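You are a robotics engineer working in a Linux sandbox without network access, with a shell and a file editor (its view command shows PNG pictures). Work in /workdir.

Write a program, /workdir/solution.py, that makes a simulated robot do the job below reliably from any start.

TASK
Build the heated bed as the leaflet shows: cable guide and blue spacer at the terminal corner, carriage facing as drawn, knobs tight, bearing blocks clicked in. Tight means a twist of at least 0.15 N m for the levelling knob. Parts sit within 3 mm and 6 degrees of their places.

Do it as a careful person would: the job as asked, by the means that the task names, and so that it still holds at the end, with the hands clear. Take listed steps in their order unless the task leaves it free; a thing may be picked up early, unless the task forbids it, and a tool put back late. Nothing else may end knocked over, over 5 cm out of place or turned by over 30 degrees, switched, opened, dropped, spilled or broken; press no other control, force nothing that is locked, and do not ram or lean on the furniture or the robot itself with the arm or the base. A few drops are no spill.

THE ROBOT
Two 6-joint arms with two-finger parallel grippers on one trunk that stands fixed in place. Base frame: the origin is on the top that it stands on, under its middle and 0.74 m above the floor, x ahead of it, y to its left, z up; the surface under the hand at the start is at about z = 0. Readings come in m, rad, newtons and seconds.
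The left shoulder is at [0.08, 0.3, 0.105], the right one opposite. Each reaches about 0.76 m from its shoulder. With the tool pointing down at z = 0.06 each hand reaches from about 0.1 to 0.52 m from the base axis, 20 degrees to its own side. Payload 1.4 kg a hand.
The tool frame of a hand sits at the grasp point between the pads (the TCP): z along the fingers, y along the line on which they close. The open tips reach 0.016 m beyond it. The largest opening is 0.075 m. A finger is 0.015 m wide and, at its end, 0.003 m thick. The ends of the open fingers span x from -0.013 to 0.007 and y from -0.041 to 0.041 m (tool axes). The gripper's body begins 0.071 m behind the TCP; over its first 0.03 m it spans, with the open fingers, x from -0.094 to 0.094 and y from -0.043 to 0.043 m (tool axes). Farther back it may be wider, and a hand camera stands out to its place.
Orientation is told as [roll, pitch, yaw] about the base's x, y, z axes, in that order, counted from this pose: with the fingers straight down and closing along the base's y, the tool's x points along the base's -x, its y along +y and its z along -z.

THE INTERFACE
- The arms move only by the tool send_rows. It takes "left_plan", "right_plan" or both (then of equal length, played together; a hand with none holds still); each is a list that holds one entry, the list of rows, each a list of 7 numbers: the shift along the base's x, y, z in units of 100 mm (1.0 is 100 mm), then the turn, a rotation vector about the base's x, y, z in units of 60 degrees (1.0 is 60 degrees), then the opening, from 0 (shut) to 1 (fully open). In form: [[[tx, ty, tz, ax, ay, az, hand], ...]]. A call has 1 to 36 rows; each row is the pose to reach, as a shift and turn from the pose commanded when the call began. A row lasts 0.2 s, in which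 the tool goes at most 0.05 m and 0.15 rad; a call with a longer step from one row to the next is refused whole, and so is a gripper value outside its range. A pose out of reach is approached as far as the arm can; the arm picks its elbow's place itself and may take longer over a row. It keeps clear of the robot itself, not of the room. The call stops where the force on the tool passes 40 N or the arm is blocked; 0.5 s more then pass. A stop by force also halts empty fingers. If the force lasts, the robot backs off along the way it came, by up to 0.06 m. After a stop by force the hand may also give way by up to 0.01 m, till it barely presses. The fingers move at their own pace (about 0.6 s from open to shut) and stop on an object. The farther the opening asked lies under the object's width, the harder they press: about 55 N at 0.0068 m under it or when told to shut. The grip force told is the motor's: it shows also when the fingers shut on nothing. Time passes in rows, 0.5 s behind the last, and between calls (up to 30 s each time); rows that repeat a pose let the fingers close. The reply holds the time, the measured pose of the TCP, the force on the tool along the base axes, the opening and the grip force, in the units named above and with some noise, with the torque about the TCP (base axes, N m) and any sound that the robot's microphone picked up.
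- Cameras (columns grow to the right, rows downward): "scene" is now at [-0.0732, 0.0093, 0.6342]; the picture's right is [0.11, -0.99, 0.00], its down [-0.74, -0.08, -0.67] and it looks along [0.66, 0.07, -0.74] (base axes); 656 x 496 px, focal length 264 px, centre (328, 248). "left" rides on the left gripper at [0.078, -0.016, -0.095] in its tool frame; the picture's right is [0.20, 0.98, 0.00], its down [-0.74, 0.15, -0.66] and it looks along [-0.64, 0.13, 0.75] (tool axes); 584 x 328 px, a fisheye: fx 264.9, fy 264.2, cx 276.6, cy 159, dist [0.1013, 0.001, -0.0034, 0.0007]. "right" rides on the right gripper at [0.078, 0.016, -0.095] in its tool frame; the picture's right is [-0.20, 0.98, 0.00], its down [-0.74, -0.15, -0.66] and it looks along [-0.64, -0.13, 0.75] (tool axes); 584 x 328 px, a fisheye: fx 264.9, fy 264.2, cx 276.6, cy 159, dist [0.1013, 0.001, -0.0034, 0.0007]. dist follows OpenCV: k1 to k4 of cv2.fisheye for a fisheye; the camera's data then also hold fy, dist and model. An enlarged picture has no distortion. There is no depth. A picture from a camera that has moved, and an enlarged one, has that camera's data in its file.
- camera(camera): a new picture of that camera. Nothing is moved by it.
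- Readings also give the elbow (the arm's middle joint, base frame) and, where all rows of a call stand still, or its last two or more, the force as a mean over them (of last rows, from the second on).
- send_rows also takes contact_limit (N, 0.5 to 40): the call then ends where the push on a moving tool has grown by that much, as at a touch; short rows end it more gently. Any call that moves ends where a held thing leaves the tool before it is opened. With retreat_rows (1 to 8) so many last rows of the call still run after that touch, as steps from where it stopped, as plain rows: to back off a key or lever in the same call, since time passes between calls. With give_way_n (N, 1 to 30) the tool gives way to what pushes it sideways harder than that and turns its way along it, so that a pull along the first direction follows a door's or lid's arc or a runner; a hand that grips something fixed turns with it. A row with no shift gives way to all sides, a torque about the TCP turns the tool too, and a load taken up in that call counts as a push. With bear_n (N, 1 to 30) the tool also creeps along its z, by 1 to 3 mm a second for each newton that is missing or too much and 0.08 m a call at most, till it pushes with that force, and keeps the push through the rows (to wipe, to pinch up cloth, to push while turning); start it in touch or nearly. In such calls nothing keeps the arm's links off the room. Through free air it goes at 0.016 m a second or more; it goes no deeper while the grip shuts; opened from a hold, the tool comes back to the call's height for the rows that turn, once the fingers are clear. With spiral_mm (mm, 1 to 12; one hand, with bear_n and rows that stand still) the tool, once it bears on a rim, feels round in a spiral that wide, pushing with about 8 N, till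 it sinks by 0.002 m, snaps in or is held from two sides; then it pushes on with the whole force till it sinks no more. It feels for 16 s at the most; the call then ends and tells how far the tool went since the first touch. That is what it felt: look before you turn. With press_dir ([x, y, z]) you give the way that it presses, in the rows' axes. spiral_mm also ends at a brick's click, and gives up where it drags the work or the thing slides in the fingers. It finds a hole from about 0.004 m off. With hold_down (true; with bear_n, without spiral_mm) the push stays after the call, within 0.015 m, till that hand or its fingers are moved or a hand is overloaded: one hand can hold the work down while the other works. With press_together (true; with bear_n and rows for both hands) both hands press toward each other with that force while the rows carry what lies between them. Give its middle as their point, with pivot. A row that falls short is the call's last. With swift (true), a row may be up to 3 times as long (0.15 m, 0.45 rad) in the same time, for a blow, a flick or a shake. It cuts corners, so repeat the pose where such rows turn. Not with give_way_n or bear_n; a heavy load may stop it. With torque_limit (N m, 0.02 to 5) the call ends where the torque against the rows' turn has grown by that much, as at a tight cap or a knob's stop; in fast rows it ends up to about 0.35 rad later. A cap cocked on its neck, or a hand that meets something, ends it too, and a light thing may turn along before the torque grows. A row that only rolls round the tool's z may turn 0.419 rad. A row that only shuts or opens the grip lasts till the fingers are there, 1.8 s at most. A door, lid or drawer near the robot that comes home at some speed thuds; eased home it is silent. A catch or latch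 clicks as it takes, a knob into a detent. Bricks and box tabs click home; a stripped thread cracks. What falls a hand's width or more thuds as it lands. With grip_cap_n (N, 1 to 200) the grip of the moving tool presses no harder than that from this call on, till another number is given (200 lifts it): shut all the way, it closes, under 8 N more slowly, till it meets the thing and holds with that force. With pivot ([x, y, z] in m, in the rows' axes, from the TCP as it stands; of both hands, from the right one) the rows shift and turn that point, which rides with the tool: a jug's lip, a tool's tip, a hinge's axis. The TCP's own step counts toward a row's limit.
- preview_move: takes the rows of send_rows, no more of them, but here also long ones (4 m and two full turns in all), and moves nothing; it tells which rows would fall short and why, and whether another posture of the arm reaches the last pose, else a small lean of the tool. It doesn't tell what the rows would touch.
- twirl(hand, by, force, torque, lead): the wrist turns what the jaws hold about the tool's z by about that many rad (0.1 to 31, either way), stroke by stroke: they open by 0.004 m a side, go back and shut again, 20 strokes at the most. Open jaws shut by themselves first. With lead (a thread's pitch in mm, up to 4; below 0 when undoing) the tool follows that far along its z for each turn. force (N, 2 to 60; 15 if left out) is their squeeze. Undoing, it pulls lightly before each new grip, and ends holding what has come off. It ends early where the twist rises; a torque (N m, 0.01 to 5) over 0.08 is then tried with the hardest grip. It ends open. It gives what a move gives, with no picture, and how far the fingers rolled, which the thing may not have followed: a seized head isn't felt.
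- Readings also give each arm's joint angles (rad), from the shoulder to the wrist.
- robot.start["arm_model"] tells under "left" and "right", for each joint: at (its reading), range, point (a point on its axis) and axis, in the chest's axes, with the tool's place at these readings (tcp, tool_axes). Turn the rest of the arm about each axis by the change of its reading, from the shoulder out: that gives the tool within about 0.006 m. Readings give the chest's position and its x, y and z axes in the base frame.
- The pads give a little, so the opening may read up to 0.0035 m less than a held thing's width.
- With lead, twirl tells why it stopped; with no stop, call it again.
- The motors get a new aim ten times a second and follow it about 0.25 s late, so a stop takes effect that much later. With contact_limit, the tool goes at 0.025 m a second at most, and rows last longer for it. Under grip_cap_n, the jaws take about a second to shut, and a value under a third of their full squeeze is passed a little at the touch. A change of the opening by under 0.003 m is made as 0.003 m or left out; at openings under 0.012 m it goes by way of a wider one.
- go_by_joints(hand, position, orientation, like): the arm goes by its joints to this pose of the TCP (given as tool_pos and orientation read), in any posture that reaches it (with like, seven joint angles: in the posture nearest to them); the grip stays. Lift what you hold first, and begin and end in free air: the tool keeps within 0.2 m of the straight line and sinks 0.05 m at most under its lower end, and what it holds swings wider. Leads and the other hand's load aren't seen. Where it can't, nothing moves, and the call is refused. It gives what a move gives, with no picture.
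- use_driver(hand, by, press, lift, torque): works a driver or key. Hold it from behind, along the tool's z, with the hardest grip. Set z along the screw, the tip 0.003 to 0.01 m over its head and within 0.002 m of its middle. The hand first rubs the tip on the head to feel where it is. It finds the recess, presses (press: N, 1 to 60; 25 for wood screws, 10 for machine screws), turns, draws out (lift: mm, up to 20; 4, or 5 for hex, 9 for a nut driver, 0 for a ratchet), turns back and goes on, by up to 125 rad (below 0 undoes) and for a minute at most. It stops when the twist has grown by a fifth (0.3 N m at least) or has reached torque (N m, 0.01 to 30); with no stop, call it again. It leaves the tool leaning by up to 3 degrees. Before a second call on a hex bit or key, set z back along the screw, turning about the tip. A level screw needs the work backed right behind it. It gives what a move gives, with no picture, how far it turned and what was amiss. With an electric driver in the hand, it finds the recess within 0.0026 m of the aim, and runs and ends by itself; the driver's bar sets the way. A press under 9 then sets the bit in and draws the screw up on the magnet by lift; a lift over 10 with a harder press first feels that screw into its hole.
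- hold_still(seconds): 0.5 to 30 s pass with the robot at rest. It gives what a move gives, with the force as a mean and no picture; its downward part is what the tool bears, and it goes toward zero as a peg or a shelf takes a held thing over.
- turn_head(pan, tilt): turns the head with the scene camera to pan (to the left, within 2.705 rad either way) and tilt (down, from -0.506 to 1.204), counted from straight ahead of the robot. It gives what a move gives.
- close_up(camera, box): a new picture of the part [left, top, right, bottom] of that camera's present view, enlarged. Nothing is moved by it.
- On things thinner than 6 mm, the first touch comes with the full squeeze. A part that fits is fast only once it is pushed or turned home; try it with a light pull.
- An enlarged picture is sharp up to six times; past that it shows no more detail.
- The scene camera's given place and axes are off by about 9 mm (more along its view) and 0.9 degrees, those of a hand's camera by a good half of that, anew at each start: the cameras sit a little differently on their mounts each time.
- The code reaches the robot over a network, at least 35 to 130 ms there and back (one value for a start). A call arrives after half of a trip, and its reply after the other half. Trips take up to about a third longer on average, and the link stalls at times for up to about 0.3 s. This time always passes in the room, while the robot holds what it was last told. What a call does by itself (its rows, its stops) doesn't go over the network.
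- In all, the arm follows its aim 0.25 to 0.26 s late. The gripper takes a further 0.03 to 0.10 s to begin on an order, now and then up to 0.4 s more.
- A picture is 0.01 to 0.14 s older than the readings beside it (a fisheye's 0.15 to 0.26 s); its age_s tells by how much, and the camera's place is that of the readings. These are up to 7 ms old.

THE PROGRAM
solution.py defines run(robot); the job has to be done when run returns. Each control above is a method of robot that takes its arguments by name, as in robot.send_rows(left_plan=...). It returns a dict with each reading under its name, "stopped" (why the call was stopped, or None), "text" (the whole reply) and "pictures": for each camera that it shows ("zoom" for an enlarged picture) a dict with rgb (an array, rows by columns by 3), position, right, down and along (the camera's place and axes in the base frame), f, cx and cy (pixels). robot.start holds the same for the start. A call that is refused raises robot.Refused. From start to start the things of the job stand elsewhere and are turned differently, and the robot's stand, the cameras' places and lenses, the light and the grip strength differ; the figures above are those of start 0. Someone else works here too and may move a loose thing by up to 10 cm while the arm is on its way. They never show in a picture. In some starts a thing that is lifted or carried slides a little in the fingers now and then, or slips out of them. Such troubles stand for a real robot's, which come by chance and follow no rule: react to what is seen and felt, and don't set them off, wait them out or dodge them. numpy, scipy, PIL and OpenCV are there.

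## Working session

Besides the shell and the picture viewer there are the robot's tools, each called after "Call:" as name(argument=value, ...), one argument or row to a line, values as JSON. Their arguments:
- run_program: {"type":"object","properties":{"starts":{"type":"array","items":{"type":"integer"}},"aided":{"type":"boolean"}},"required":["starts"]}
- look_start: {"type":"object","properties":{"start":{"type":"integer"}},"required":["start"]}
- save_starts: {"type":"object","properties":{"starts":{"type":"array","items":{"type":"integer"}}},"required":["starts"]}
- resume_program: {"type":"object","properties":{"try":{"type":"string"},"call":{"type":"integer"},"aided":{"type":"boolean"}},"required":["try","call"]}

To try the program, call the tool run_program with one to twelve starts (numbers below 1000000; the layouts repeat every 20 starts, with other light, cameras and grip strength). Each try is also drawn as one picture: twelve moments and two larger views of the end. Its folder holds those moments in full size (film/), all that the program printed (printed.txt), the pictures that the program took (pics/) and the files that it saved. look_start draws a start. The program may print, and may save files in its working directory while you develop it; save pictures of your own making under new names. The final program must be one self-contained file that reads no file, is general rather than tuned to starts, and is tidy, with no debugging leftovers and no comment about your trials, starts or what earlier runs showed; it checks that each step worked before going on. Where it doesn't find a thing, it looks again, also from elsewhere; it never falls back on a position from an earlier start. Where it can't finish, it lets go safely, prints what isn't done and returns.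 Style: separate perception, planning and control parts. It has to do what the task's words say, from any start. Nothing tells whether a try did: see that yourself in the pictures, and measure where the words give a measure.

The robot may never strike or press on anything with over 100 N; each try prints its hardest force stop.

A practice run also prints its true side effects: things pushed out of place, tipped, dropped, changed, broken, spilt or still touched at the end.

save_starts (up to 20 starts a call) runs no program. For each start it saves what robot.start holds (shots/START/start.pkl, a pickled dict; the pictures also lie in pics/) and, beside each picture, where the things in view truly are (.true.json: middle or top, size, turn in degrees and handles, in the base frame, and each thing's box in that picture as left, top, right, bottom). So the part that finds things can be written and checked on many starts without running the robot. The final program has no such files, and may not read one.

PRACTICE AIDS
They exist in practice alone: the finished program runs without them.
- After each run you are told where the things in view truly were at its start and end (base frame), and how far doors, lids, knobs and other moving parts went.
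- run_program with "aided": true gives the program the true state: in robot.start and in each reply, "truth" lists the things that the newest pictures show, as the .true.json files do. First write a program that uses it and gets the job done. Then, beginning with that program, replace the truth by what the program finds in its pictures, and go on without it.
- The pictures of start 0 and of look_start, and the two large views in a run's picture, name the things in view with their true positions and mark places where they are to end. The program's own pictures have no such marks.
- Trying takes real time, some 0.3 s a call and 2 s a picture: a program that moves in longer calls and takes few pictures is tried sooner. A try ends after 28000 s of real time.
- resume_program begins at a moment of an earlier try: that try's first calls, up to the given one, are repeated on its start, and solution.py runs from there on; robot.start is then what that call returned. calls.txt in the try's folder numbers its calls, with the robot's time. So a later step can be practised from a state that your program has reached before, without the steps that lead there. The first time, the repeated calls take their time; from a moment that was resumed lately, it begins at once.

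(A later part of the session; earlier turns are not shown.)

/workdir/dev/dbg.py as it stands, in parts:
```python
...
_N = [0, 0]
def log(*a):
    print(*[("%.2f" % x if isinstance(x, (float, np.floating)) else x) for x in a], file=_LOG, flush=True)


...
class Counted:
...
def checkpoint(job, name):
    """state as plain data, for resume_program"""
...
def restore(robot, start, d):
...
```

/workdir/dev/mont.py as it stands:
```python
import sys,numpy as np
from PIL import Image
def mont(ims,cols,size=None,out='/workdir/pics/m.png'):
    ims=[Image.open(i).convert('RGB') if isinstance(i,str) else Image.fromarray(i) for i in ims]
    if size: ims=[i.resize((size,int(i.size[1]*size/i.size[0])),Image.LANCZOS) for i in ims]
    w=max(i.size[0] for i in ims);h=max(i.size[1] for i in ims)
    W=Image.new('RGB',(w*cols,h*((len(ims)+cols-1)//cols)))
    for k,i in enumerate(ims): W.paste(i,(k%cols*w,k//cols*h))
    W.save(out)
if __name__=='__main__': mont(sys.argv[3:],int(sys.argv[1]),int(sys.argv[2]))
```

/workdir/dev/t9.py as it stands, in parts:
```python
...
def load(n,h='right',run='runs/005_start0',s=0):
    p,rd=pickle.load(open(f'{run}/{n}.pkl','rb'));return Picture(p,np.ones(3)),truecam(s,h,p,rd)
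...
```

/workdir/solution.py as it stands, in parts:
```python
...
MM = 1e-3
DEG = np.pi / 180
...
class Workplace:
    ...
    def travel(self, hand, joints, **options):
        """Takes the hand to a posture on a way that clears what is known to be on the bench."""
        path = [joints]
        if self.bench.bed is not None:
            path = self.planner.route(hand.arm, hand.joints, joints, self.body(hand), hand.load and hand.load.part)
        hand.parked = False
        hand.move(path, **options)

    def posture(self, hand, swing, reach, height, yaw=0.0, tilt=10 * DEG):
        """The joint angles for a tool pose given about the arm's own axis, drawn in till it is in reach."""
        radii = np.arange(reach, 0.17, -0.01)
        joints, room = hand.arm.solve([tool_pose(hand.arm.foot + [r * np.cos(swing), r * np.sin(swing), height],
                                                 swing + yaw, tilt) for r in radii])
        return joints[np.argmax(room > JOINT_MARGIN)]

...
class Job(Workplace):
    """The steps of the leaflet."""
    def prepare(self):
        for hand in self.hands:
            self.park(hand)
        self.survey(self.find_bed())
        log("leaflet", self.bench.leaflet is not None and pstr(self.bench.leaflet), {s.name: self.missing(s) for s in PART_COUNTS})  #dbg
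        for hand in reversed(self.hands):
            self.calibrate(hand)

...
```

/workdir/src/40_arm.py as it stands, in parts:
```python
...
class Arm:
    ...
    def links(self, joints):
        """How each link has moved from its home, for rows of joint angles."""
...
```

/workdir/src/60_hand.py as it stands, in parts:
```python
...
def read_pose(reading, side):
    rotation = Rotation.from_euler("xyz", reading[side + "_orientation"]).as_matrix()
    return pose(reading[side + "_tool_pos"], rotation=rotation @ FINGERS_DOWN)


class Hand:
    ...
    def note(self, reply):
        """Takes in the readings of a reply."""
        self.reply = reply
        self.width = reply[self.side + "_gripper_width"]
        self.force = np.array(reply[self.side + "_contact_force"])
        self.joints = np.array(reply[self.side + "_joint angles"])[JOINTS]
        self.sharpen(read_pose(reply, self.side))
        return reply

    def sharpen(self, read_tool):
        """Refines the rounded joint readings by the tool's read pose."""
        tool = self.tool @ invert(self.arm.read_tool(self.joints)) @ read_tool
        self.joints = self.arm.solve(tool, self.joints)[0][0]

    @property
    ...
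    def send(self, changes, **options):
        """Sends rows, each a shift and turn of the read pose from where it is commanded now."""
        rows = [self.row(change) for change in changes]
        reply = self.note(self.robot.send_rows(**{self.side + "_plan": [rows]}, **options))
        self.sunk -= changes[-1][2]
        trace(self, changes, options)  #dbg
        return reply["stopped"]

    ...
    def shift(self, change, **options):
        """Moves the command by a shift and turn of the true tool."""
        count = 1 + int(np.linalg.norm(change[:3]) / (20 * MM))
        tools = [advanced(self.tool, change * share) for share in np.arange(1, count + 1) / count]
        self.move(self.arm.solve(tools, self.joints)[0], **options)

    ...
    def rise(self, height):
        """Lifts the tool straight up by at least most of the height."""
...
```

```bash
cd /workdir && cat src/50_plan.py src/35_bench.py
```

```text
class Cluster:
    """Solids packed for quick distance checks."""

    def __init__(self, solids):
        self.planes = np.vstack([solid.planes for solid in solids]).astype(np.float32)
        self.starts = np.cumsum([0] + [len(solid.planes) for solid in solids[:-1]])
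        self.corners = np.vstack([solid.corners for solid in solids])
        ends = np.vstack([solid.corners[solid.seams] for solid in solids])
        self.points = np.vstack([self.corners] + [ends[:, 0] + share * (ends[:, 1] - ends[:, 0])
                                                  for share in (0.2, 0.4, 0.6, 0.8)])

    def distance(self, points):
        heights = self.planes[:, :3] @ points.T.astype(np.float32) + self.planes[:, 3:]
        return np.maximum.reduceat(heights, self.starts).min()

    def clearance(self, place, room):
        """A lower bound of the gap between these solids, at a pose, and those of the room."""
        return min(room.distance(apply(place, self.points)), self.distance(apply(invert(place), room.corners)))


@lru_cache(maxsize=None)
def hand_body(opening):
    return Cluster(fingers(opening) + WRIST)


def loaded_body(opening, shape, in_tool):
    return Cluster(fingers(opening) + WRIST + placed(shape.rough, in_tool))


# How a shape is taken: where the fingertips come, the yaws of the tool with the width across, and the squeeze in N.
Grip = namedtuple("Grip", "point widths squeeze")
GRIPS = {
    GUIDE: Grip((0, 19.5, 5), {90: 18, -90: 18}, 20),
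    SHORT_SPACER: Grip((0, 0, 4), {0: 16}, 8),
    TALL_SPACER: Grip((0, 0, 5.5), {0: 16}, 8),
    CARRIAGE: Grip((0, 0, 11), {90: 16, -90: 16}, 50),
    KNOB: Grip((0, 0, 3.5), {0: 40}, 25),
    BLOCK: Grip((0, 0, 11), {0: 32, 90: 22, 22: 38, -22: 38, 45: 39, -45: 39, 68: 33, -68: 33}, 40),
}
TILTS = np.array([-24, -12, 0, 8, 15, 22, 28, 35, 42]) * DEG
TAKING_GAP, LEAVING_GAP = 14 * MM, 6 * MM
LOOK_HEIGHT, ENTRY_GAP = 40 * MM, 12 * MM

Hold = namedtuple("Hold", "arm yaw tilt")
Stance = namedtuple("Stance", "merit hold place tool")
Leg = namedtuple("Leg", "part take leave slot")


def grasp_offset(shape, hold):
    """The tool's pose in the frame of the part that it holds."""
    tip = (np.array(GRIPS[shape].point) + 5.5 * abs(np.sin(hold.tilt)) * UP) * MM
    return tool_pose(tip, hold.yaw * DEG, hold.tilt) @ pose([-0.5 * MM, 0, -FINGER_TIP])


def grip_width(shape, hold):
    return GRIPS[shape].widths[hold.yaw] * MM


def twins(shape, place):
    """The poses in which a shape looks the same as in this one."""
    return np.array([place @ pose(yaw=yaw) for yaw in np.arange(0, 2 * np.pi - 0.01, shape.period or 15 * DEG)])


class Planner:
    """Chooses hands, grasps and ways.  permits(arm, joints) asks the robot whether it can take these postures."""

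    def __init__(self, bench, arms, permits):
        self.bench, self.arms, self.permits = bench, arms, permits
        self.refused = []

    def room(self, without=None, near=None):
        solids = self.bench.solids(without) + placed(MAST, self.arms[0].base)
        solids += [solid for arm in self.arms for solid in placed(TURRET, arm.base @ pose(arm.foot))]
        if near is not None:
            solids.sort(key=lambda solid: solid.distance(near))
            solids = solids[:1] + [solid for solid in solids[1:] if solid.distance(near) < 0.17]
        return Cluster(solids)

    def ease(self, hold, tools, rises):
        """The merit of each tool pose for the arm's joints, -inf where it can't move straight through the rises."""
        joints, room = hold.arm.solve(tools)
        for rise in rises:
            lifted = tools.copy()
            lifted[:, 2, 3] += rise
            room = np.minimum(room, hold.arm.solve(lifted, joints)[1])
        merit = np.minimum(room, 0.3) / 0.3 - 0.2 * abs(joints[:, 5]) - 1.5 * abs(hold.tilt - 10 * DEG)
        merit -= abs(np.sin(2 * hold.yaw * DEG)) * 1.5
        for arm, tool in self.refused:
            if arm is hold.arm:
                merit -= 2 * ((np.linalg.norm(tools[:, :3, 3] - tool[:3, 3], axis=1) < 0.02)
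                              & (np.linalg.norm(tools[:, :3, :3] - tool[:3, :3], axis=(1, 2)) < 0.3))
        return np.where(room > JOINT_MARGIN, merit, -np.inf)

    def stances(self, shape, hold, places, gap, rise, room, present=None):
        """The best few ways to have the part at one of the places in this hold, the best first."""
        if ground_gap(places[0], pose(hold.arm.foot)) > 0.68:
            return []
        tools = places @ grasp_offset(shape, hold)
        merits = self.ease(hold, tools, [rise])
        if present is not None:
            merits += np.linalg.norm(tools[:, :3, :3] - present[:3, :3], axis=(1, 2)) < 0.35
        body, found = hand_body(grip_width(shape, hold) + gap), []
        behind_tips = body.corners[body.corners[:, 2] < 0]
        for index in np.argsort(-merits)[:np.isfinite(merits).sum()]:
            if len(found) >= 3 and found[2].merit >= merits[index]:
                break
            tool = tools[index]
            clearance = min(body.clearance(tool, room), body.clearance(raised(tool, rise), room),
                            apply(tool, behind_tips)[:, 2].min())
            if clearance > 1.5 * MM:
                found.append(Stance(merits[index] - 2 * ramp(clearance, 8 * MM, 0), hold, places[index], tool))
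                found.sort(key=lambda stance: -stance.merit)
        return found

    def holds(self, shape):
        return [Hold(arm, yaw, tilt) for arm in self.arms for yaw in GRIPS[shape].widths for tilt in TILTS]

    def takes(self, part, tool=None):
        """The ways to take a part; those that need little change from the tool's pose are preferred."""
        room = self.room(part, part.pose[:3, 3])
        places = twins(part.shape, part.pose)
        return [stance for hold in self.holds(part.shape)
                for stance in self.stances(part.shape, hold, places, TAKING_GAP, LOOK_HEIGHT / 2, room, tool)]

    def mountings(self, slot, holds):
        seat = self.bench.bed @ slot.seat
        room = self.room(None, seat[:3, 3])
        return [stance for hold in holds for stance in
                self.stances(slot.shape, hold, twins(slot.shape, seat), LEAVING_GAP, slot.entry + ENTRY_GAP, room)]

    def allowed(self, stance, verdicts):
        """Whether the robot's own guard lets the arm take a stance; it is only asked near the robot's body."""
        key = id(stance)
        if key not in verdicts:
            arm, tool = stance.hold.arm, stance.tool
            axes = np.array([other.foot for other in self.arms] + [np.zeros(3)])
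            offsets = (axes - tool[:3, 3]) * [1, 1, 0]
            nearest = offsets[np.argmin(np.linalg.norm(offsets, axis=1))]
            postures = arm.solve([raised(tool, LOOK_HEIGHT / 2), tool, pose(unit(nearest) * 4 * MM - 8 * MM * UP) @ tool])
            close = np.linalg.norm(nearest) < 0.24 or abs(postures[0][1, 0]) > 70 * DEG
            verdicts[key] = not close or self.permits(arm, postures[0])
        return verdicts[key]

    def first_allowed(self, choices):
        """Of (merit, stances, ...) tuples, the best one whose stances are all allowed."""
        verdicts = {}
        for choice in sorted(choices, key=lambda choice: -choice[0]):
            if len(verdicts) < 60 and all(self.allowed(stance, verdicts) for stance in choice[1]):
                return choice
        return None

    def leg(self, parts, slot, tool=None):
        """The next move of one of the parts: to the slot, or else to a spot from which a hand can go on."""
        leaves = self.mountings(slot, [hold for hold in self.holds(slot.shape) if hold.yaw % 90 == 0])
        if not leaves:
            raise Trouble(f"no hand reaches the place of the {slot.name}")
        takes = [(part, take) for part in parts for take in self.takes(part, tool)]
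        direct = self.first_allowed([(take.merit + 1.5 * leave.merit - ground_gap(take.place, leave.place),
                                      (take, leave), part)
                                     for part, take in takes for leave in leaves if take.hold == leave.hold])
        if direct and direct[0] > -4.5:
            return Leg(direct[2], *direct[1], slot)
        relay = self.relay(takes, leaves)
        if not relay and not direct:
            raise Trouble(f"no hand can take a {slot.shape.name} where it lies")
        return relay or Leg(direct[2], *direct[1], slot)

    def free_spots(self, part):
        """Places on the table with room for the part, the nearest first."""
        solids = self.bench.solids(part) + MAST + [solid for arm in self.arms for solid in placed(TURRET, pose(arm.foot))]
        spots = np.array([(x, y, 2 * MM) for x in np.arange(0.11, 0.5, 0.025) for y in np.arange(-0.45, 0.53, 0.025)])
        gaps = np.min([solid.distance(spots + height * UP) for solid in solids for height in (0, 0.02)], axis=0)
        spots = spots[gaps > part.shape.radius + (8 * MM if part.shape is CARRIAGE else 22 * MM)] * [1, 1, 0]
        return spots[np.argsort(np.linalg.norm(spots - part.pose[:3, 3], axis=1))]

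    def relay(self, takes, leaves):
        """A move to a free spot, at which one of the holds that serve the slot can take the part again."""
        choices = []
        leaves = sorted(leaves, key=lambda leave: -leave.merit)
        onwards = {leave.hold[:2]: leave for leave in reversed(leaves) if leave.merit > leaves[0].merit - 1}
        for arm in self.arms:
            first = self.first_allowed([(take.merit - ground_gap(take.place, leaves[0].place), [take], part)
                                        for part, take in takes if take.hold.arm is arm])
            if first:
                choices += [choice for onward in onwards.values()
                            for choice in self.relay_spots(first[2], first[1][0], onward)]
        best = self.first_allowed(choices)
        return best and Leg(best[2], best[3], best[1][0], None)

    def relay_spots(self, part, take, onward):
        shape, spots = part.shape, self.free_spots(part)
        for hold in (take.hold, onward.hold):
            spots = spots[np.linalg.norm(spots - hold.arm.foot, axis=1) < 0.52]
        choices = []
        for spot in spots[:60:2]:
            places = np.array([pose(spot - apply(pose(yaw=yaw), shape.centre) * [1, 1, 0], yaw)
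                               for yaw in np.arange(0, 360, 30) * DEG])
            merits = self.ease(take.hold, places @ grasp_offset(shape, take.hold), [LOOK_HEIGHT])
            again = self.ease(onward.hold, places @ grasp_offset(shape, onward.hold), [LOOK_HEIGHT])
            turns = round(shape.period / (30 * DEG)) or 1
            merits += np.tile(again.reshape(-1, turns).max(0), 12 // turns)
            if np.isfinite(merits.max()):
                place, room = places[merits.argmax()], self.room(part, spot)
                pair = (self.stances(shape, take.hold, place[None], TAKING_GAP, LOOK_HEIGHT, room)[:1]
                        + self.stances(shape, onward.hold, twins(shape, place), TAKING_GAP, LOOK_HEIGHT, room)[:1])
                if len(pair) == 2:
                    way = ground_gap(part.pose, place) + ground_gap(place, onward.place)
                    choices.append((sum(stance.merit for stance in (take, onward, *pair)) - 2 * way, pair, part, take))
            if len(choices) >= 8:
                break
        return choices

    @staticmethod
    def lofted(arm, joints, body, height, radius=np.inf):
        """A posture near this one in which the hand is at least that high and at most that far out."""
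        tool = arm.true_tool(joints)
        out = (tool[:3, 3] - arm.foot) * [1, 1, 0]
        options = []
        for lean, back in product((0, 0.12, 0.25, 0.4), (0, 0.03, 0.07, 0.12, -0.04)):
            option = advanced(tool, np.r_[-unit(out) * max(back, np.linalg.norm(out) - radius),
                                          lean * np.cross(unit(out), UP)])
            options.append((lean / 4 + abs(back), raised(option, max(0, height - apply(option, body.corners)[:, 2].min()))))
        options.sort(key=lambda option: option[0])
        postures, room = arm.solve([option[1] for option in options], joints)
        return postures[np.argmax(room > 0.03)] if room.max() > 0.03 else joints

    def route(self, arm, start, goal, body, without=None):
        """Waypoints of a way through free air, as low and as direct as the things around allow."""
        room = self.room(without)

        def clearance(joints):
            tool = arm.true_tool(joints)
            return min(body.clearance(tool, room), apply(tool, body.corners)[:, 2].min())

        wanted = min(14 * MM, clearance(start) - MM, clearance(goal) - MM)
        best = (-np.inf, None)
        for radius, height in product((np.inf, 0.42, 0.28), (0, 0.045, 0.06, 0.08, 0.11)):
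            path = [self.lofted(arm, start, body, height), self.lofted(arm, start, body, height, radius),
                    self.lofted(arm, goal, body, height, radius), self.lofted(arm, goal, body, height), goal]
            path = [b for a, b in zip([start] + path, path) if abs(b - a).max() > 1e-3] or [goal]
            gap = np.inf
            for a, b in zip([start] + path, path):
                for joints in np.linspace(a, b, 2 + int((abs(b - a) * [8, 6, 5, 3, 3, 2]).sum() * 2))[1:]:
                    gap = min(gap, clearance(joints)) if gap > best[0] else gap
            if gap >= wanted:
                return path
            best = max(best, (gap, path), key=lambda entry: entry[0])
        if best[0] < min(wanted, 2 * MM):
            raise Trouble("no clear way for the hand")
        return best[1]


class Part:
    """A loose part and where it was last seen."""

    def __init__(self, shape, place):
        self.shape, self.pose = shape, place


Slot = namedtuple("Slot", "name shape seat entry")


def make_slots():
    """The leaflet's steps.  A seat is in the bed's frame; entry is the height over it at which a part engages."""
    def on_stud(name, shape, stud, height):
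        return Slot(name, shape, pose(stud + height * UP), STUD_TOP - height)

    deck = BED_TOP + TALL_SPACER.height
    return [[on_stud("cable guide", GUIDE, STUDS[0], BED_TOP)],
            [on_stud("blue spacer", SHORT_SPACER, STUDS[0], deck - SHORT_SPACER.height)],
            [on_stud(f"orange spacer {k}", TALL_SPACER, STUDS[k], BED_TOP) for k in (1, 2, 3)],
            [on_stud("carriage", CARRIAGE, np.zeros(3), deck)],
            [on_stud(f"knob {k + 1}", KNOB, STUDS[k], deck + 3 * MM) for k in range(4)],
            [Slot(f"bearing block {k + 1}", BLOCK, pose(POCKETS[k] + deck * UP), POCKET_DEPTH) for k in range(3)]]


class Bench:
    """What is known of the things on the table."""

    def __init__(self):
        self.bed = self.leaflet = None
        self.loose, self.mounted = [], []

    def parts(self, shape):
        return [part for part in self.loose if part.shape is shape]

    def mounted_solids(self, bed):
        return [solid for slot in self.mounted for solid in placed(slot.shape.rough, bed @ slot.seat)]

    def solids(self, without=None):
        """The rough solids of everything on the table."""
        solids = placed(BED.rough, self.bed) + self.mounted_solids(self.bed)
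        if self.leaflet is not None:
            solids.append(LEAFLET.moved(self.leaflet))
        return solids + [solid for part in self.loose if part is not without
                         for solid in placed(part.shape.rough, part.pose)]

    def out_of_bounds(self, point):
        """Whether a point lies off the bench or is only the place of a drawing on the leaflet."""
        if self.leaflet is not None:
            behind, aside, _ = apply(invert(self.leaflet), point)
            if behind > 0 and abs(aside) < 0.22 + 0.6 * behind:
                return True
        return not on_bench(point)

    def update(self, picture, camera, blockers):
        """Brings the list of small loose parts up to date with a picture; returns the parts that it shows."""
        to_camera = invert(camera)
        fixed = placed(BED.raised[1:] + self.mounted_solids(np.eye(4)), to_camera @ self.bed)
        blockers = blockers + [solid for solid in fixed if solid.radius < 0.04]
        hidden = picture.cover(blockers) > 0
        shown = []
        for sighting in find_small_parts(picture, camera, blockers, self.out_of_bounds):
            near = [part for part in self.parts(sighting.shape)
                    if part not in shown and ground_gap(part.pose, sighting.pose) < 0.03]
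            if not near:
                near = [Part(sighting.shape, sighting.pose)]
                self.loose += near
            shown.append(min(near, key=lambda part: ground_gap(part.pose, sighting.pose)))
            shown[-1].pose = sighting.pose
        for part in [part for part in self.loose if part not in shown and part.shape.colour]:
            hull = part.shape.hull.moved(to_camera @ part.pose)
            area = picture.cover([hull]) > 0
            if picture.shows(hull.corners).all() and area.sum() > 80 and hidden[area].mean() < 0.3:
                if part.shape.colour(picture.rgb[area]).mean() < 0.1:
                    self.loose.remove(part)
        return shown
```

```bash
cd /workdir && cat src/10_models.py src/40_arm.py dev/dbg.py dev/x3.py dev/build.py
```

```text
# ----------------------------------------------------------------------------
# Models
# ----------------------------------------------------------------------------

def paint(hue, spread, saturation):
    """A test that gives 1 for colours of this hue (in degrees) and saturation, else 0."""
    def likeness(rgb):
        red, green, blue = rgb[..., 0], rgb[..., 1], rgb[..., 2]
        top = np.maximum(np.maximum(red, green), blue)
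        strength = (top - np.minimum(np.minimum(red, green), blue)) / (top + 4)
        angle = np.arctan2(3 ** 0.5 * (green - blue), 2 * red - green - blue) / DEG
        return (ramp(strength, saturation - 0.07, saturation + 0.07) * ramp(top, 15, 30)
                * ramp(spread - abs(wrap(angle - hue, 360)), -3, 3))
    return likeness


RED, ORANGE, YELLOW = paint(0, 12, 0.55), paint(17, 11, 0.55), paint(46, 14, 0.55)
GREEN, BLUE, BRASS = paint(145, 40, 0.3), paint(222, 25, 0.47), paint(42, 18, 0.45)


def warmth(rgb):
    return (rgb[..., 0] - rgb[..., 2]) / (rgb.max(-1) + 4)


def brightening(inner, outer):
    return np.log((outer.mean(-1) + 8) / (inner.mean(-1) + 8))


def darker(inner, outer):
    return ramp(brightening(inner, outer), 0.2, 0.6)


def lighter(inner, outer):
    return darker(outer, inner)


def black_inside(inner, outer):
    return darker(inner, outer) * ramp(inner.mean(-1), 85, 65)


def black_on_table(inner, outer):
    return black_inside(inner, outer) * ramp(warmth(outer), 0.05, 0.12)


def grey_on_black(inner, outer):
    return black_inside(outer, inner) * ramp(warmth(inner), 0.2, 0.12)


def grey_on_other(inner, outer):
    on_table = ramp(warmth(outer) - warmth(inner), 0.08, 0.18) * ramp(inner.mean(-1), 35, 55)
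    return np.maximum(on_table, grey_on_black(inner, outer))


def stripe(inner, outer):
    return ramp(brightening(outer, inner), 0.04, 0.12) * ramp(inner.mean(-1), 95, 75)


class Shape:
    """A kind of part: its exact and rough solids, its colour and the turn after which it looks the same."""

    def __init__(self, name, solids, rough, colour=None, period=2 * np.pi, hole=None, fillers=()):
        self.name, self.colour, self.period, self.hole = name, colour, period, hole
        self.solids, self.rough, self.fillers = solids, rough, list(fillers)
        self.corners = np.vstack([solid.corners for solid in self.solids])
        self.hull = Solid(self.corners)
        self.centre = (self.corners.min(0) + self.corners.max(0)) / 2
        self.height = self.corners[:, 2].max()
        self.radius = np.linalg.norm(self.corners - self.centre, axis=1).max()

    def step(self, eye, f):
        """The spacing of edge samples that comes to some four pixels."""
        return 4 * np.linalg.norm(eye - self.centre) / f

    def outline(self, eye, f, reach):
        """The edges seen from the eye, in groups of samples, colour test and weight."""
        def leaves(inner, outer):
            return self.colour(inner) * (1 - self.colour(outer))

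        step = self.step(eye, f)
        groups = [(silhouette(self.solids, eye, step, self.fillers), leaves, 1.0)]
        if self.hole and reach < self.hole[0] * 4 / step and eye[2] > self.hole[1]:
            radius, height, test = self.hole
            groups.append((unhidden(circle_edges(height * UP, radius, step), self.solids[1:], eye, -MM), test, 0.5))
        return groups


STUD_PITCH, STUD_TOP, BED_TOP = 85 * MM, 34 * MM, 4 * MM
STUDS = np.array([(-1, 1, 0), (1, 1, 0), (1, -1, 0), (-1, -1, 0)]) * STUD_PITCH
POCKETS = np.array([(-36, 24, 3), (-36, -24, 3), (36, 0, 3)]) * MM
POCKET_DEPTH = 6 * MM


class Bed(Shape):
    """The bed as it lies; the first stud is the one at the terminal corner."""

    def __init__(self):
        self.studs = [cylinder(2.5, 4, 34, 0.9, stud[:2] / MM, 12) for stud in STUDS]
        self.raised = [box(-62, 62, -62, 62, 4, 9.5), box(-63, -29, 92, 111, 4, 16)]
        body = [box(-110, 110, -110, 110, 0, 4)] + self.raised
        super().__init__("heated bed", body + self.studs, body + [box(-2.5, 2.5, -2.5, 2.5, 4, 34).moved(pose(stud))
                                                                  for stud in STUDS])
        step = 2.5 * MM
        self.decal = np.vstack(rectangle_edges(*np.array([-108, 108, -108, 108, 4]) * MM, step, 3 * MM))
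        self.pad = np.vstack(rectangle_edges(*np.array([-62, 62, -62, 62, 7]) * MM, 2 * step, 4 * MM))
        sides = rectangle_edges(*np.array([-97.2, -72.9, 72.9, 108, 4]) * MM, step / 2, 2 * MM)
        self.patch = np.vstack([sides[0], sides[1], sides[3]])
        lines = [(2.537 + 5.21 * k + 1.32 * side, side) for k in range(-20, 20) for side in (-1, 1)]
        stripes = np.vstack([line_edges((-0.1, y * MM, BED_TOP), (0.1, y * MM, BED_TOP), (0, side, 0), 8 * MM)
                             for y, side in lines])
        x, y = stripes[:, 0] / MM, stripes[:, 1] / MM
        printed = ((abs(x) < 57) & (abs(y) > 84)) | ((x < -70) & (y > 70))
        self.stripes = stripes[~printed & (np.maximum(abs(x), abs(y)) > 66)]

    def outline(self, eye, f, reach):
        def flat(edges):
            return unhidden(edges, self.raised + self.studs, eye, MM)

        groups = [(flat(self.decal), black_on_table if reach > 8 else black_inside, 1.0)]
        if reach > 5:
            return groups + [(self.pad, grey_on_black, 0.5)]
        sights = self.stripes[:, :3] - eye
        widths = 2.6 * MM * f * np.hypot(sights[:, 0], sights[:, 2]) / (sights ** 2).sum(1)
        shafts = np.vstack([stud.rim(eye, 1.5 * MM) for stud in self.studs])
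        shafts = shafts[(abs(shafts[:, 5]) > 0.99) & (np.linalg.norm(shafts[:, :3] - eye, axis=1) < f * 0.5 * MM)]
        return groups + [(flat(self.patch), grey_on_black, 1.0), (shafts, grey_on_black, 0.5),
                         (flat(self.stripes[widths > reach + 1]), stripe, 0.5)]


class Carriage(Shape):
    def __init__(self):
        self.plate = [box(-54.45, 54.45, -49.5, 49.5, 0, 3)]
        for stud in STUDS:
            self.plate.append(box(50, 120, -8.55, 8.55, 0, 3).moved(pose(yaw=np.arctan2(stud[1], stud[0]))))
            self.plate.append(cylinder(11.35, 0, 3, at=stud[:2] / MM, sides=24))
        self.clamp = box(-7.6, 7.6, -21.7, 21.7, 2.4, 28, 0.6)
        self.frames = [box(-14.3, 14.3, -19.3, 19.3, 0, 6).moved(pose(pocket)) for pocket in POCKETS]
        arms = [box(-132, 132, -10, 10, 0, 3).moved(pose(yaw=side * 45 * DEG)) for side in (-1, 1)]
        super().__init__("carriage", self.plate + self.frames + [self.clamp],
                         self.plate[:1] + arms + self.frames + [box(-8, 8, -22, 22, 3, 28)])

    def outline(self, eye, f, reach):
        step, black = self.step(eye, f), self.frames + [self.clamp]
        groups = [(unhidden(silhouette(self.plate, eye, 1.5 * step), black, eye, 0.3 * MM), grey_on_other, 1.0),
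                  (silhouette(black, eye, step), black_inside, 1.0)]
        if reach * step / 4 > 3 * MM:
            return groups
        insides = []
        for x, y, z in POCKETS:
            floor, rim = (rectangle_edges(x - a, x + a, y - b, y + b, z + h, step, 4 * MM)
                          for a, b, h in np.array([(11.4, 16.3, 0), (11.85, 16.75, 5.9)]) * MM)
            insides += [low if (eye - low[0, :3]) @ low[0, 6:] < 0 else high for low, high in zip(floor, rim)]
        return groups + [(unhidden(np.vstack(insides), [self.clamp], eye, 0.5 * MM), grey_on_black, 1.0)]


def brass_on_red(inner, outer):
    return BRASS(inner) * RED(outer)


def make_knob():
    lobe = prism([(20, 0), (19.76, 1.58), (19.76, -1.58), (17.7, 3.09), (17.7, -3.09)], 0, 13)
    return Shape("knob", [lobe.moved(pose(yaw=k * 30 * DEG)) for k in range(12)], [cylinder(20.4, 0, 13, sides=12)],
                 RED, 30 * DEG, (5.2 * MM, 13 * MM, brass_on_red), [cylinder(18.4, 0, 13, sides=24)])


def make_guide():
    prongs = [box(3 * side, 9 * side, 13, 26, 3, 17, 0.8) for side in (-1, 1)]
    solids = [cylinder(9, 0, 4.2, 0.8), box(-8, 8, 0, 15, 0, 4.2, 0.8), box(-9, 9, 13, 26, 0, 8, 0.8)] + prongs
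    return Shape("cable guide", solids, [box(-9, 9, -9, 13, 0, 4.2), box(-9, 9, 13, 26, 0, 17)], GREEN)


def make_spacer(name, height, colour):
    return Shape(name, [cylinder(8, 0, height, 0.6)], [cylinder(8.3, 0, height, sides=10)], colour, 0.0,
                 (2.93 * MM, (height - 0.6) * MM, darker))


def make_block():
    section = ((11, 0), (11, 20.9), (6.6, 26))
    corners = [(x * side, y, z) for x, z in section for side in (-1, 1) for y in (-16, 16)]
    solids = [Solid(np.array(corners) * MM)]
    return Shape("bearing block", solids, solids, YELLOW, np.pi)


BED, CARRIAGE, KNOB, GUIDE, BLOCK = Bed(), Carriage(), make_knob(), make_guide(), make_block()
SHORT_SPACER, TALL_SPACER = make_spacer("blue spacer", 14, BLUE), make_spacer("orange spacer", 18, ORANGE)
SMALL_SHAPES = (KNOB, BLOCK, GUIDE, TALL_SPACER, SHORT_SPACER)

# A sheet of 420 by 297 mm that leans back from the middle of its lower edge.
LEAFLET = Solid(np.array([(x, y, z) for x, z in ((0, 0), (193, 0), (135, 265)) for y in (-210, 210)]) * MM)

FINGER_TIP = 16 * MM
# Cross-sections of a finger from its tip back: z, least x, greatest x and thickness, in mm in the tool's frame.
FINGER_SECTIONS = ((16, -5, 6, 3), (0, -20, 6.5, 6), (-20, -37, 6.5, 14), (-35, -50, 6.5, 22), (-55, -90, 6.5, 36))
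FINGER = [Solid(np.array([(x, y, z) for z, x0, x1, thickness in pair for x in (x0, x1) for y in (0, thickness)]) * MM)
          for pair in zip(FINGER_SECTIONS, FINGER_SECTIONS[1:])]
FINGER.append(box(-98, 12, -40, 50, -95, -52))
WRIST = [box(-80, -8, -36, 36, -220, -95),
         box(-18, 18, -36, 36, -32, 4).moved(pose([78 * MM, 0, -95 * MM]) @ turned([0, -40 * DEG, 0]))]


def fingers(width):
    """The solids of the fingers and their slides in the tool's frame, for an opening."""
    sides = [pose([0, side * width / 2, 0], rotation=np.diag([1, side, 1])) for side in (-1, 1)]
    return [solid.moved(side) for side in sides for solid in FINGER]


# The arm's turret and the camera's mast, each with the berth that the robot gives it.
TURRET = [cylinder(58, 0, 200, sides=12), box(-37, 37, -101, 101, 0, 6)]
MAST = [cylinder(52, 0, 60, sides=12), box(-100, 42, -42, 42, 0, 600)]


# ----------------------------------------------------------------------------
# Planning
# ----------------------------------------------------------------------------

JOINTS = [0, 1, 3, 4, 5, 6]
FINGERS_DOWN = np.diag([-1.0, 1.0, -1.0])
JOINT_MARGIN = 0.07
LEAST_ELBOW_BEND = 0.45


def tool_pose(position, yaw, tilt):
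    """The fingers point down and lean by tilt toward the heading yaw; they close across it."""
    return pose(position, yaw) @ turned([0, -tilt, 0]) @ pose(rotation=FINGERS_DOWN)


def tool_yaw(tool):
    return np.arctan2(-tool[..., 0, 1], tool[..., 1, 1])


class Arm:
    """The kinematics of one arm, as it reads and as it truly is.

    The true tool is the read one with an offset on each joint and on the arm's
    base; the camera has an offset on its mount.  All are found by calibrate.
    """

    SPREADS = np.repeat([0.05, 5 * MM, 0.007, 20 * MM, 0.01], [6, 3, 3, 3, 3])

    def __init__(self, model, chest, mount):
        self.home, self.limits = np.array(model["at"])[JOINTS], np.array(model["range"])[JOINTS]
        self.points = np.array(model["point"])[JOINTS] + chest
        self.axes = unit(np.array(model["axis"])[JOINTS])
        self.tool = pose(np.array(model["tcp"]) + chest, rotation=np.array(model["tool_axes"]).T)
        self.tool[:3, :3] = Rotation.from_matrix(self.tool[:3, :3]).as_matrix()
        self.foot = self.points[0] * [1, 1, 0]
        self.read_mount = mount
        self.set_errors(np.zeros(18))

    def set_errors(self, errors):
        self.errors = errors
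        self.offsets, self.base = errors[:6], motion(errors[12:])
        self.mount = self.read_mount @ motion(errors[6:12])

    def links(self, joints):
        """How each link has moved from its home, for rows of joint angles."""
        moves, current = [], np.eye(4)
        for point, axis, angle in zip(self.points, self.axes, np.moveaxis(joints - self.home, -1, 0)):
            cross = np.cross(np.eye(3), axis)
            angle = np.asarray(angle)[..., None, None]
            turn = np.eye(3) + np.sin(angle) * cross + (1 - np.cos(angle)) * (cross @ cross)
            step = np.zeros(turn.shape[:-2] + (4, 4))
            step[..., :3, :3], step[..., :3, 3], step[..., 3, 3] = turn, point - turn @ point, 1
            current = current @ step
            moves.append(current)
        return np.stack(moves, -3)

    def read_tool(self, joints):
        return self.links(joints)[..., -1, :, :] @ self.tool

    def true_tool(self, joints):
        return self.base @ self.read_tool(joints + self.offsets)

    def skeleton(self, joints):
        """The points on the joints' axes, from the base out."""
        moves = self.base @ self.links(joints + self.offsets)
        return np.einsum("...kij,kj->...ki", moves[..., :3, :3], self.points) + moves[..., :3, 3]

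    def solve(self, tools, seed=None):
        """The readings that bring the true tool to each pose, and how far they stay inside their ranges."""
        goals = invert(self.base) @ np.reshape(tools, (-1, 4, 4))
        if seed is None:
            joints = np.tile(self.home, (len(goals), 1))
            away = goals[:, :3, 3] - self.foot
            joints[:, 0] = np.arctan2(away[:, 1], away[:, 0])
            joints[:, 5] = wrap(joints[:, 0] - tool_yaw(goals))
        else:
            joints = np.broadcast_to(seed + self.offsets, (len(goals), 6)).copy()
        for _ in range(25):
            moves = self.links(joints)
            tool = moves[:, -1] @ self.tool
            miss = np.c_[goals[:, :3, 3] - tool[:, :3, 3], 0.2 * rotation_vector(goals @ tool.transpose(0, 2, 1))]
            if abs(miss).max() < 1e-6:
                break
            axes = np.einsum("nkij,kj->nki", moves[..., :3, :3], self.axes)
            points = np.einsum("nkij,kj->nki", moves[..., :3, :3], self.points) + moves[..., :3, 3]
            columns = np.concatenate([np.cross(axes, tool[:, None, :3, 3] - points), 0.2 * axes], -1)
            step = np.linalg.solve(columns @ columns.transpose(0, 2, 1) + 1e-5 * np.eye(6), columns @ miss[..., None])
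            joints += step[..., 0] / np.maximum(1, abs(step).max(1) / 0.4)
        middles = self.limits.mean(1)
        joints = middles + wrap(joints - self.offsets - middles)
        room = np.minimum(joints - self.limits[:, 0], self.limits[:, 1] - joints)
        room[:, 2] = np.minimum(room[:, 2], joints[:, 2] - LEAST_ELBOW_BEND)
        return joints, np.where(np.linalg.norm(miss, axis=1) < 0.2 * MM, room.min(1), -1.0)

    def calibrate(self, views):
        """Fits the errors to views, each of joint readings and the camera's true pose."""
        joints, cameras = (np.array(column) for column in zip(*views))

        def misfit(scaled):
            self.set_errors(scaled * self.SPREADS)
            gaps = invert(self.true_tool(joints) @ self.mount) @ cameras
            return np.c_[gaps[:, :3, 3] / (0.7 * MM), rotation_vector(gaps) / (0.2 * DEG)]

        def residuals(scaled):
            values = misfit(scaled).ravel()
            return np.r_[values / (1 + (values / 2) ** 2) ** 0.25, scaled]

        return np.linalg.norm(misfit(least_squares(residuals, self.errors / self.SPREADS).x), axis=1)


import pickle, time, traceback
from PIL import Image
np.set_printoptions(precision=2, suppress=True, linewidth=200)
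_LOG = open("log.txt", "a")
_T0 = time.time()
_N = [0, 0]


def log(*a):
    print(*[("%.2f" % x if isinstance(x, (float, np.floating)) else x) for x in a], file=_LOG, flush=True)


def pstr(T):
    return "[%.1f %.1f %.1f | %.1f %.1f]" % (*(T[:3, 3] / MM), yaw_of(T) / DEG, lean_of(T) / DEG)


def trace(hand, changes, options):
    r = hand.reply
    T = hand.tool
    log("   .%d t%.1f %s n%d d%s at%s y%.1f F%s w%.1f/%.0f" % (_N[1], r["time"], hand.side[0], len(changes), changes[-1][:3] / MM, T[:3, 3] / MM, tool_yaw(T) / DEG, hand.force, hand.width / MM, r[hand.side + "_finger_force"]),
        options or "", r["stopped"] or "", {k: v for k, v in r.items() if "sound" in k} or "")


def shot(name, pic, *fits):
    im = pic.rgb.clip(0, 255).astype("u1").copy()
    for T, outline, blockers in fits:
        for r in match_edges(pic, T, outline, list(blockers), 3):
            u = pic.pixels(apply(T, r[:3]))
            cv2.circle(im, tuple(int(v) for v in u.round()), 1, (0, 255, 0) if r[7] > 0 and abs((u - r[3:5]) @ r[5:7]) < 1.2 else (255, 0, 255), -1)
    _N[0] += 1
    Image.fromarray(im).save("d%03d_%s.jpg" % (_N[0], name.replace(" ", "_")), quality=90)
    return "d%03d" % _N[0]


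class Counted:
    def __init__(s, robot):
        s._r = robot
        s.start = robot.start
        s.Refused = robot.Refused

    def __getattr__(s, k):
        f = getattr(s._r, k)

        def g(**kw):
            r = f(**kw)
            _N[1] += 1
            return r
        return g


_SHAPES = {s.name: s for s in (BED, CARRIAGE) + SMALL_SHAPES}


def checkpoint(job, name):
    """state as plain data, for resume_program"""
    d = dict(calls=_N[1], time=max(h.reply.get("time", 0) for h in job.hands), bed=job.bench.bed, leaflet=job.bench.leaflet, head=(job.head.error, job.head.gains),
             loose=[(p.shape.name, p.pose) for p in job.bench.loose], mounted=[s.name for s in job.bench.mounted],
             hands=[dict(errors=h.arm.errors, joints=h.joints, opening=h.opening, parked=h.parked, width=h.width) for h in job.hands])
    if "ck_start" not in _SHAPES:
        _SHAPES["ck_start"] = 1
        pickle.dump(job.robot.start, open("ck_start.pkl", "wb"))
    pickle.dump(d, open("ck_%s.pkl" % name.replace(" ", "_"), "wb"))
    log("CHECKPOINT", name, "calls", _N[1], "time", d["time"], "real %.0f" % (time.time() - _T0))


def restore(robot, start, d):
    robot.start = start
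    job = Job(robot)
    job.bench.bed, job.bench.leaflet = d["bed"], d["leaflet"]
    job.head.error, job.head.gains = d["head"]
    job.bench.loose += [Part(_SHAPES[n], p) for n, p in d["loose"]]
    slots = {s.name: s for step in make_slots() for s in step}
    job.bench.mounted += [slots[n] for n in d["mounted"]]
    reply = robot.hold_still(seconds=0.5)
    for h, e in zip(job.hands, d["hands"]):
        h.arm.set_errors(e["errors"])
        h.opening, h.parked = e["opening"], e["parked"]
        h.note(reply)
    return job


def run(robot):
    job = Job(Counted(robot))
    try:
        job.prepare()
        checkpoint(job, "prepared")
        for step in job.steps()[:4]:
            for slot in step:
                job.fill(slot)
                checkpoint(job, slot.name)
    except Exception:
        log(traceback.format_exc())
        print("failed")
"""build.py [extra.py ...]: dev build (with debug); build.py final: stripped"""
import sys,glob,re,os
os.chdir('/workdir')
files=sorted(glob.glob('src/*.py'))
if sys.argv[1:]==['final']:
    s=''.join(open(f).read() for f in files)
    s=''.join(l for l in s.splitlines(True) if '#dbg' not in l)
else:
    s=''.join(open(f).read() for f in files+['dev/dbg.py']+sys.argv[1:])
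compile(s,'solution.py','exec');open('solution.py','w').write(s);print(len(s.splitlines()),'lines')
```

```bash
cd /workdir && ls runs/013_start0 runs/013_start0/* | head -120; cat runs/013_start0/calls.txt | tail -20 | cut -c1-220
```

```text
runs/013_start0/calls.txt
runs/013_start0/ck_prepared.pkl
runs/013_start0/ck_start.pkl
runs/013_start0/d001_scene.jpg
runs/013_start0/d002_tile.jpg
runs/013_start0/d003_heated_bed.jpg
runs/013_start0/d004_heated_bed.jpg
runs/013_start0/d005_heated_bed.jpg
runs/013_start0/d006_heated_bed.jpg
runs/013_start0/d007_heated_bed.jpg
runs/013_start0/d008_heated_bed.jpg
runs/013_start0/d009_heated_bed.jpg
runs/013_start0/d010_heated_bed.jpg
runs/013_start0/d011_heated_bed.jpg
runs/013_start0/d012_heated_bed.jpg
runs/013_start0/d013_heated_bed.jpg
runs/013_start0/d014_heated_bed.jpg
runs/013_start0/d015_heated_bed.jpg
runs/013_start0/d016_parts.jpg
runs/013_start0/d017_cable_guide.jpg
runs/013_start0/d018_cable_guide.jpg
runs/013_start0/d019_cable_guide.jpg
runs/013_start0/d020_cable_guide.jpg
runs/013_start0/d021_cable_guide.jpg
runs/013_start0/d022_cable_guide.jpg
runs/013_start0/d023_heated_bed.jpg
runs/013_start0/d024_heated_bed.jpg
runs/013_start0/d025_heated_bed.jpg
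runs/013_start0/film.png
runs/013_start0/log.txt
runs/013_start0/printed.txt
runs/013_start0/solution.py

runs/013_start0:
calls.txt
ck_prepared.pkl
ck_start.pkl
d001_scene.jpg
d002_tile.jpg
d003_heated_bed.jpg
d004_heated_bed.jpg
d005_heated_bed.jpg
d006_heated_bed.jpg
d007_heated_bed.jpg
d008_heated_bed.jpg
d009_heated_bed.jpg
d010_heated_bed.jpg
d011_heated_bed.jpg
d012_heated_bed.jpg
d013_heated_bed.jpg
d014_heated_bed.jpg
d015_heated_bed.jpg
d016_parts.jpg
d017_cable_guide.jpg
d018_cable_guide.jpg
d019_cable_guide.jpg
d020_cable_guide.jpg
d021_cable_guide.jpg
d022_cable_guide.jpg
d023_heated_bed.jpg
d024_heated_bed.jpg
d025_heated_bed.jpg
film
film.png
log.txt
pics
printed.txt
solution.py

runs/013_start0/film:
00_0s.png
01_6s.png
02_13s.png
03_18s.png
04_32s.png
05_38s.png
06_49s.png
07_57s.png
08_69s.png
09_74s.png
10_85s.png
11_87s.png

runs/013_start0/pics:
000_left.json
000_left.png
000_right.json
000_right.png
000_scene.json
000_scene.png
005_scene.json
005_scene.png
006_zoom.json
006_zoom.png
007_zoom.json
007_zoom.png
010_zoom.json
010_zoom.png
011_zoom.json
011_zoom.png
013_zoom.json
013_zoom.png
014_zoom.json
014_zoom.png
017_zoom.json
017_zoom.png
018_zoom.json
018_zoom.png
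020_zoom.json
020_zoom.png
021_zoom.json
021_zoom.png
024_zoom.json
024_zoom.png
025_zoom.json
025_zoom.png
027_zoom.json
027_zoom.png
029_zoom.json
029_zoom.png
55 74.1 s send_rows
56 75.0 s send_rows
57 75.1 s close_up
58 75.2 s close_up
59 75.2 s close_up
60 76.2 s send_rows
61 77.0 s send_rows
62 77.8 s send_rows
63 78.5 s send_rows
64 79.4 s send_rows
65 80.2 s send_rows
66 81.0 s send_rows
67 81.7 s send_rows
68 82.5 s send_rows
69 83.3 s send_rows
70 84.0 s send_rows
71 84.8 s send_rows
72 85.6 s send_rows
73 86.4 s send_rows
74 87.2 s send_rows
```

```bash
cd /workdir && cat > dev/build.py <<'EOF'
"""build.py [extra.py ...] [ck.pkl]: dev build (with debug, optionally with an embedded checkpoint); build.py final: stripped"""
import sys,glob,re,os,pickle,zlib,base64
import numpy as np
os.chdir('/workdir')
files=sorted(glob.glob('src/*.py'))
if sys.argv[1:]==['final']:
    s=''.join(open(f).read() for f in files)
    s=''.join(l for l in s.splitlines(True) if '#dbg' not in l)
else:
    s=''.join(open(f).read() for f in files+['dev/dbg.py']+[a for a in sys.argv[1:] if a.endswith('.py')])
    ck=[a for a in sys.argv[1:] if a.endswith('.pkl')]
    if ck:
        d=pickle.load(open(ck[0],'rb')); st=pickle.load(open(os.path.dirname(ck[0])+'/ck_start.pkl','rb'))
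        st.pop('truth',None)
        for k,p in st['pictures'].items():
            r=np.zeros_like(p['rgb']); 
            if k!='scene': r[:120,150:420]=p['rgb'][:120,150:420]
            p['rgb']=r
        blob=base64.b64encode(zlib.compress(pickle.dumps((st,d)))).decode()
        s+='\nimport base64, zlib\nCK = pickle.loads(zlib.decompress(base64.b64decode("%s")))\n'%blob
        print('resume at call',d['calls'],'of',os.path.dirname(ck[0]))
    else: s+='\nCK = None\n'
compile(s,'solution.py','exec');open('solution.py','w').write(s);print(len(s.splitlines()),'lines')
EOF
python3 - <<'EOF'
import re
p='/workdir/dev/dbg.py'; s=open(p).read()
s=s.replace('''r[hand.side + "_finger_force"]),
''','''r[hand.side + "_finger_force"]), "tq", hand.strain, "Z%.1f" % hand.bearing(),
''')
s=s.replace('''    robot.start = start
''','''    robot.start = start
    _N[1] = d["calls"]
''')
s+='''

def begin(robot):
    robot = Counted(robot)
    if CK:
        return restore(robot, *CK)
    job = Job(robot)
    job.prepare()
    checkpoint(job, "prepared")
    return job
'''
open(p,'w').write(s)

p='/workdir/src/40_arm.py'; s=open(p).read()
s=s.replace('''    def solve(self, tools, seed=None):''','''    def levers(self, joints):
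        """The torque on each joint for a unit force on the tool and a unit torque about it."""
        moves = self.links(joints)
        axes = np.einsum("kij,kj->ki", moves[:, :3, :3], self.axes)
        points = np.einsum("kij,kj->ki", moves[:, :3, :3], self.points) + moves[:, :3, 3]
        return np.c_[np.cross(axes, (moves[-1] @ self.tool)[:3, 3] - points), axes]

    def solve(self, tools, seed=None):''')
open(p,'w').write(s)

p='/workdir/src/60_hand.py'; s=open(p).read()
s=s.replace('''        self.sharpen(read_pose(reply, self.side))
        return reply
''','''        self.sharpen(read_pose(reply, self.side))
        self.strain = self.arm.levers(self.joints) @ np.r_[self.force, reply[self.side + "_ft_torque"]]
        return reply

    def bearing(self):
        """The upward force on the tool that the shoulder's friction can't account for."""
        return self.strain[1] / self.arm.levers(self.joints)[1, 2]
''')
open(p,'w').write(s)
EOF
cat > dev/x4.py <<'EOF'


def run(robot):
    job = begin(robot)
    hand = job.hands[0]
    try:
        # friction survey: slow descents and ascents at several reaches
        for reach, tilt in ((0.22, 0), (0.33, 5), (0.44, 10), (0.52, 25)):
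            job.travel(hand, job.posture(hand, -0.5, reach, 0.12, 0, tilt * DEG))
            log("reach", reach)
            for k in range(8):
                hand.shift(np.r_[0, 0, -4 * MM, 0, 0, 0], hold=2 * (k % 2))
            log(hand.reply["text"])
            log(list(hand.reply.keys()))
            for k in range(7):
                hand.shift(np.r_[0, 0, 4 * MM, 0, 0, 0], hold=2 * (k % 2))
        # touch the table, own steps
        job.travel(hand, job.posture(hand, -0.9, 0.36, 0.05, 0, 5 * DEG))
        for k in range(16):
            hand.shift(np.r_[0, 0, -4 * MM, 0, 0, 0], hold=2)
        hand.rise(0.03)
        for bear in (2, 5):
            hand.send([np.zeros(6)] * 12, bear_n=bear, press_dir=[0, 0, -1])
            log(hand.reply["text"])
            hand.send([np.zeros(6)] * 3)
            hand.rise(0.03)
    except Exception:
        log(traceback.format_exc())
        print("failed")
EOF
python3 dev/build.py dev/x4.py runs/013_start0/ck_prepared.pkl; sed -n 38,45p runs/013_start0/calls.txt
```

```text
resume at call 42 of runs/013_start0
1857 lines
38 48.6 s send_rows
39 48.7 s close_up
40 51.1 s send_rows
41 51.1 s close_up
42 51.2 s close_up
43 57.4 s send_rows
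44 63.3 s send_rows
45 64.5 s send_rows
```

```bash
cd /workdir && cat dev/lib.py | head -50; python3 -c "
import json
for t in json.load(open('shots/0/pics/000_scene.true.json')): print(t if False else {k:v for k,v in t.items() if k in('name','middle','top','turn')})
" 2>&1 | head -30
```

```text
import sys,glob,pickle,json,time
sys.path.insert(0,'/workdir/dev')
from mont import mont
for _f in sorted(glob.glob('/workdir/src/*.py')): exec(compile(open(_f).read(),_f,'exec'))
np.set_printoptions(precision=2,suppress=True,linewidth=170)
def startof(s): return pickle.load(open(f'/workdir/shots/{s}/start.pkl','rb'))
def truthof(s): return json.load(open(f'/workdir/shots/{s}/pics/000_scene.true.json'))['things']
def readtool(rd,h): return pose(rd[h+'_tool_pos'],rotation=Rotation.from_euler('xyz',rd[h+'_orientation']).as_matrix()@FINGERS_DOWN)
def armof(st,h): return Arm(st['arm_model'][h],np.array(st['chest position']),invert(readtool(st,h))@camera_pose(st['pictures'][h]))
def overlay(pic,T,outline,blockers=(),reach=3,im=None):
    im=pic.rgb.clip(0,255).astype('u1').copy() if im is None else im
    m=match_edges(pic,T,outline,list(blockers),reach)
    for r in m:
        u=pic.pixels(apply(T,r[:3]));e=abs((u-r[3:5])@r[5:7])
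        cv2.circle(im,tuple(u.round().astype(int)),1,(0,255,0) if r[7]>0 and e<1.2 else (255,0,255),-1)
    return im
Traceback (most recent call last):
  File "<string>", line 3, in <module>
    for t in json.load(open('shots/0/pics/000_scene.true.json')): print(t if False else {k:v for k,v in t.items() if k in('name','middle','top','turn')})
                                                                                                        ^^^^^^^
AttributeError: 'str' object has no attribute 'items'
```

Call:
resume_program(
  try="013_start0",
  call=42,
)

```text
start 0: the program ran to its end; ended at 153 s after 92 calls; force stops 0; side effects: none; picture: runs/014_start0/film.png
truly, at the start (base frame, m): heated bed middle [0.337, 0.079, 0.017], turned -98.0 degrees; cable guide middle [0.261, -0.076, 0.009], turned -102.0 degrees; short spacer middle [0.184, -0.162, 0.007], turned -26.0 degrees; tall spacer middle [0.236, -0.205, 0.009], turned 34.0 degrees; tall spacer middle [0.212, -0.121, 0.009], turned -67.0 degrees; tall spacer middle [0.301, -0.198, 0.009], turned 10.0 degrees; bed carriage middle [0.301, 0.373, 0.014], turned 91.0 degrees; levelling knob middle [0.306, -0.289, 0.007], turned -72.0 degrees; levelling knob middle [0.456, -0.113, 0.007], turned -100.0 degrees; levelling knob middle [0.389, -0.098, 0.007], turned -151.0 degrees; levelling knob middle [0.384, -0.204, 0.007], turned 29.0 degrees; bearing block middle [0.496, -0.182, 0.013], turned 165.0 degrees; bearing block middle [0.563, -0.173, 0.013], turned 79.0 degrees; bearing block middle [0.61, -0.293, 0.013], turned 43.0 degrees; leaflet middle [0.619, 0.09, 0.133], turned -90.0 degrees
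truly, at the end (base frame, m): heated bed middle [0.337, 0.079, 0.017], turned -98.0 degrees; cable guide middle [0.261, -0.076, 0.009], turned -102.0 degrees; short spacer middle [0.184, -0.162, 0.007], turned -26.0 degrees; tall spacer middle [0.236, -0.205, 0.009], turned 34.0 degrees; tall spacer middle [0.212, -0.121, 0.009], turned -67.0 degrees; tall spacer middle [0.301, -0.198, 0.009], turned 10.0 degrees; bed carriage middle [0.301, 0.373, 0.014], turned 91.0 degrees; levelling knob middle [0.306, -0.289, 0.007], turned -72.0 degrees; levelling knob middle [0.456, -0.113, 0.007], turned -100.0 degrees; levelling knob middle [0.389, -0.098, 0.007], turned -151.0 degrees; levelling knob middle [0.384, -0.204, 0.007], turned 29.0 degrees; bearing block middle [0.496, -0.182, 0.013], turned 165.0 degrees; bearing block middle [0.563, -0.173, 0.013], turned 79.0 degrees; bearing block middle [0.61, -0.293, 0.013], turned 43.0 degrees; filament guide middle [0.235, -0.802, 0.045], turned -90.0 degrees; spool roller middle [0.235, -0.854, 0.02], turned 0.0 degrees
```

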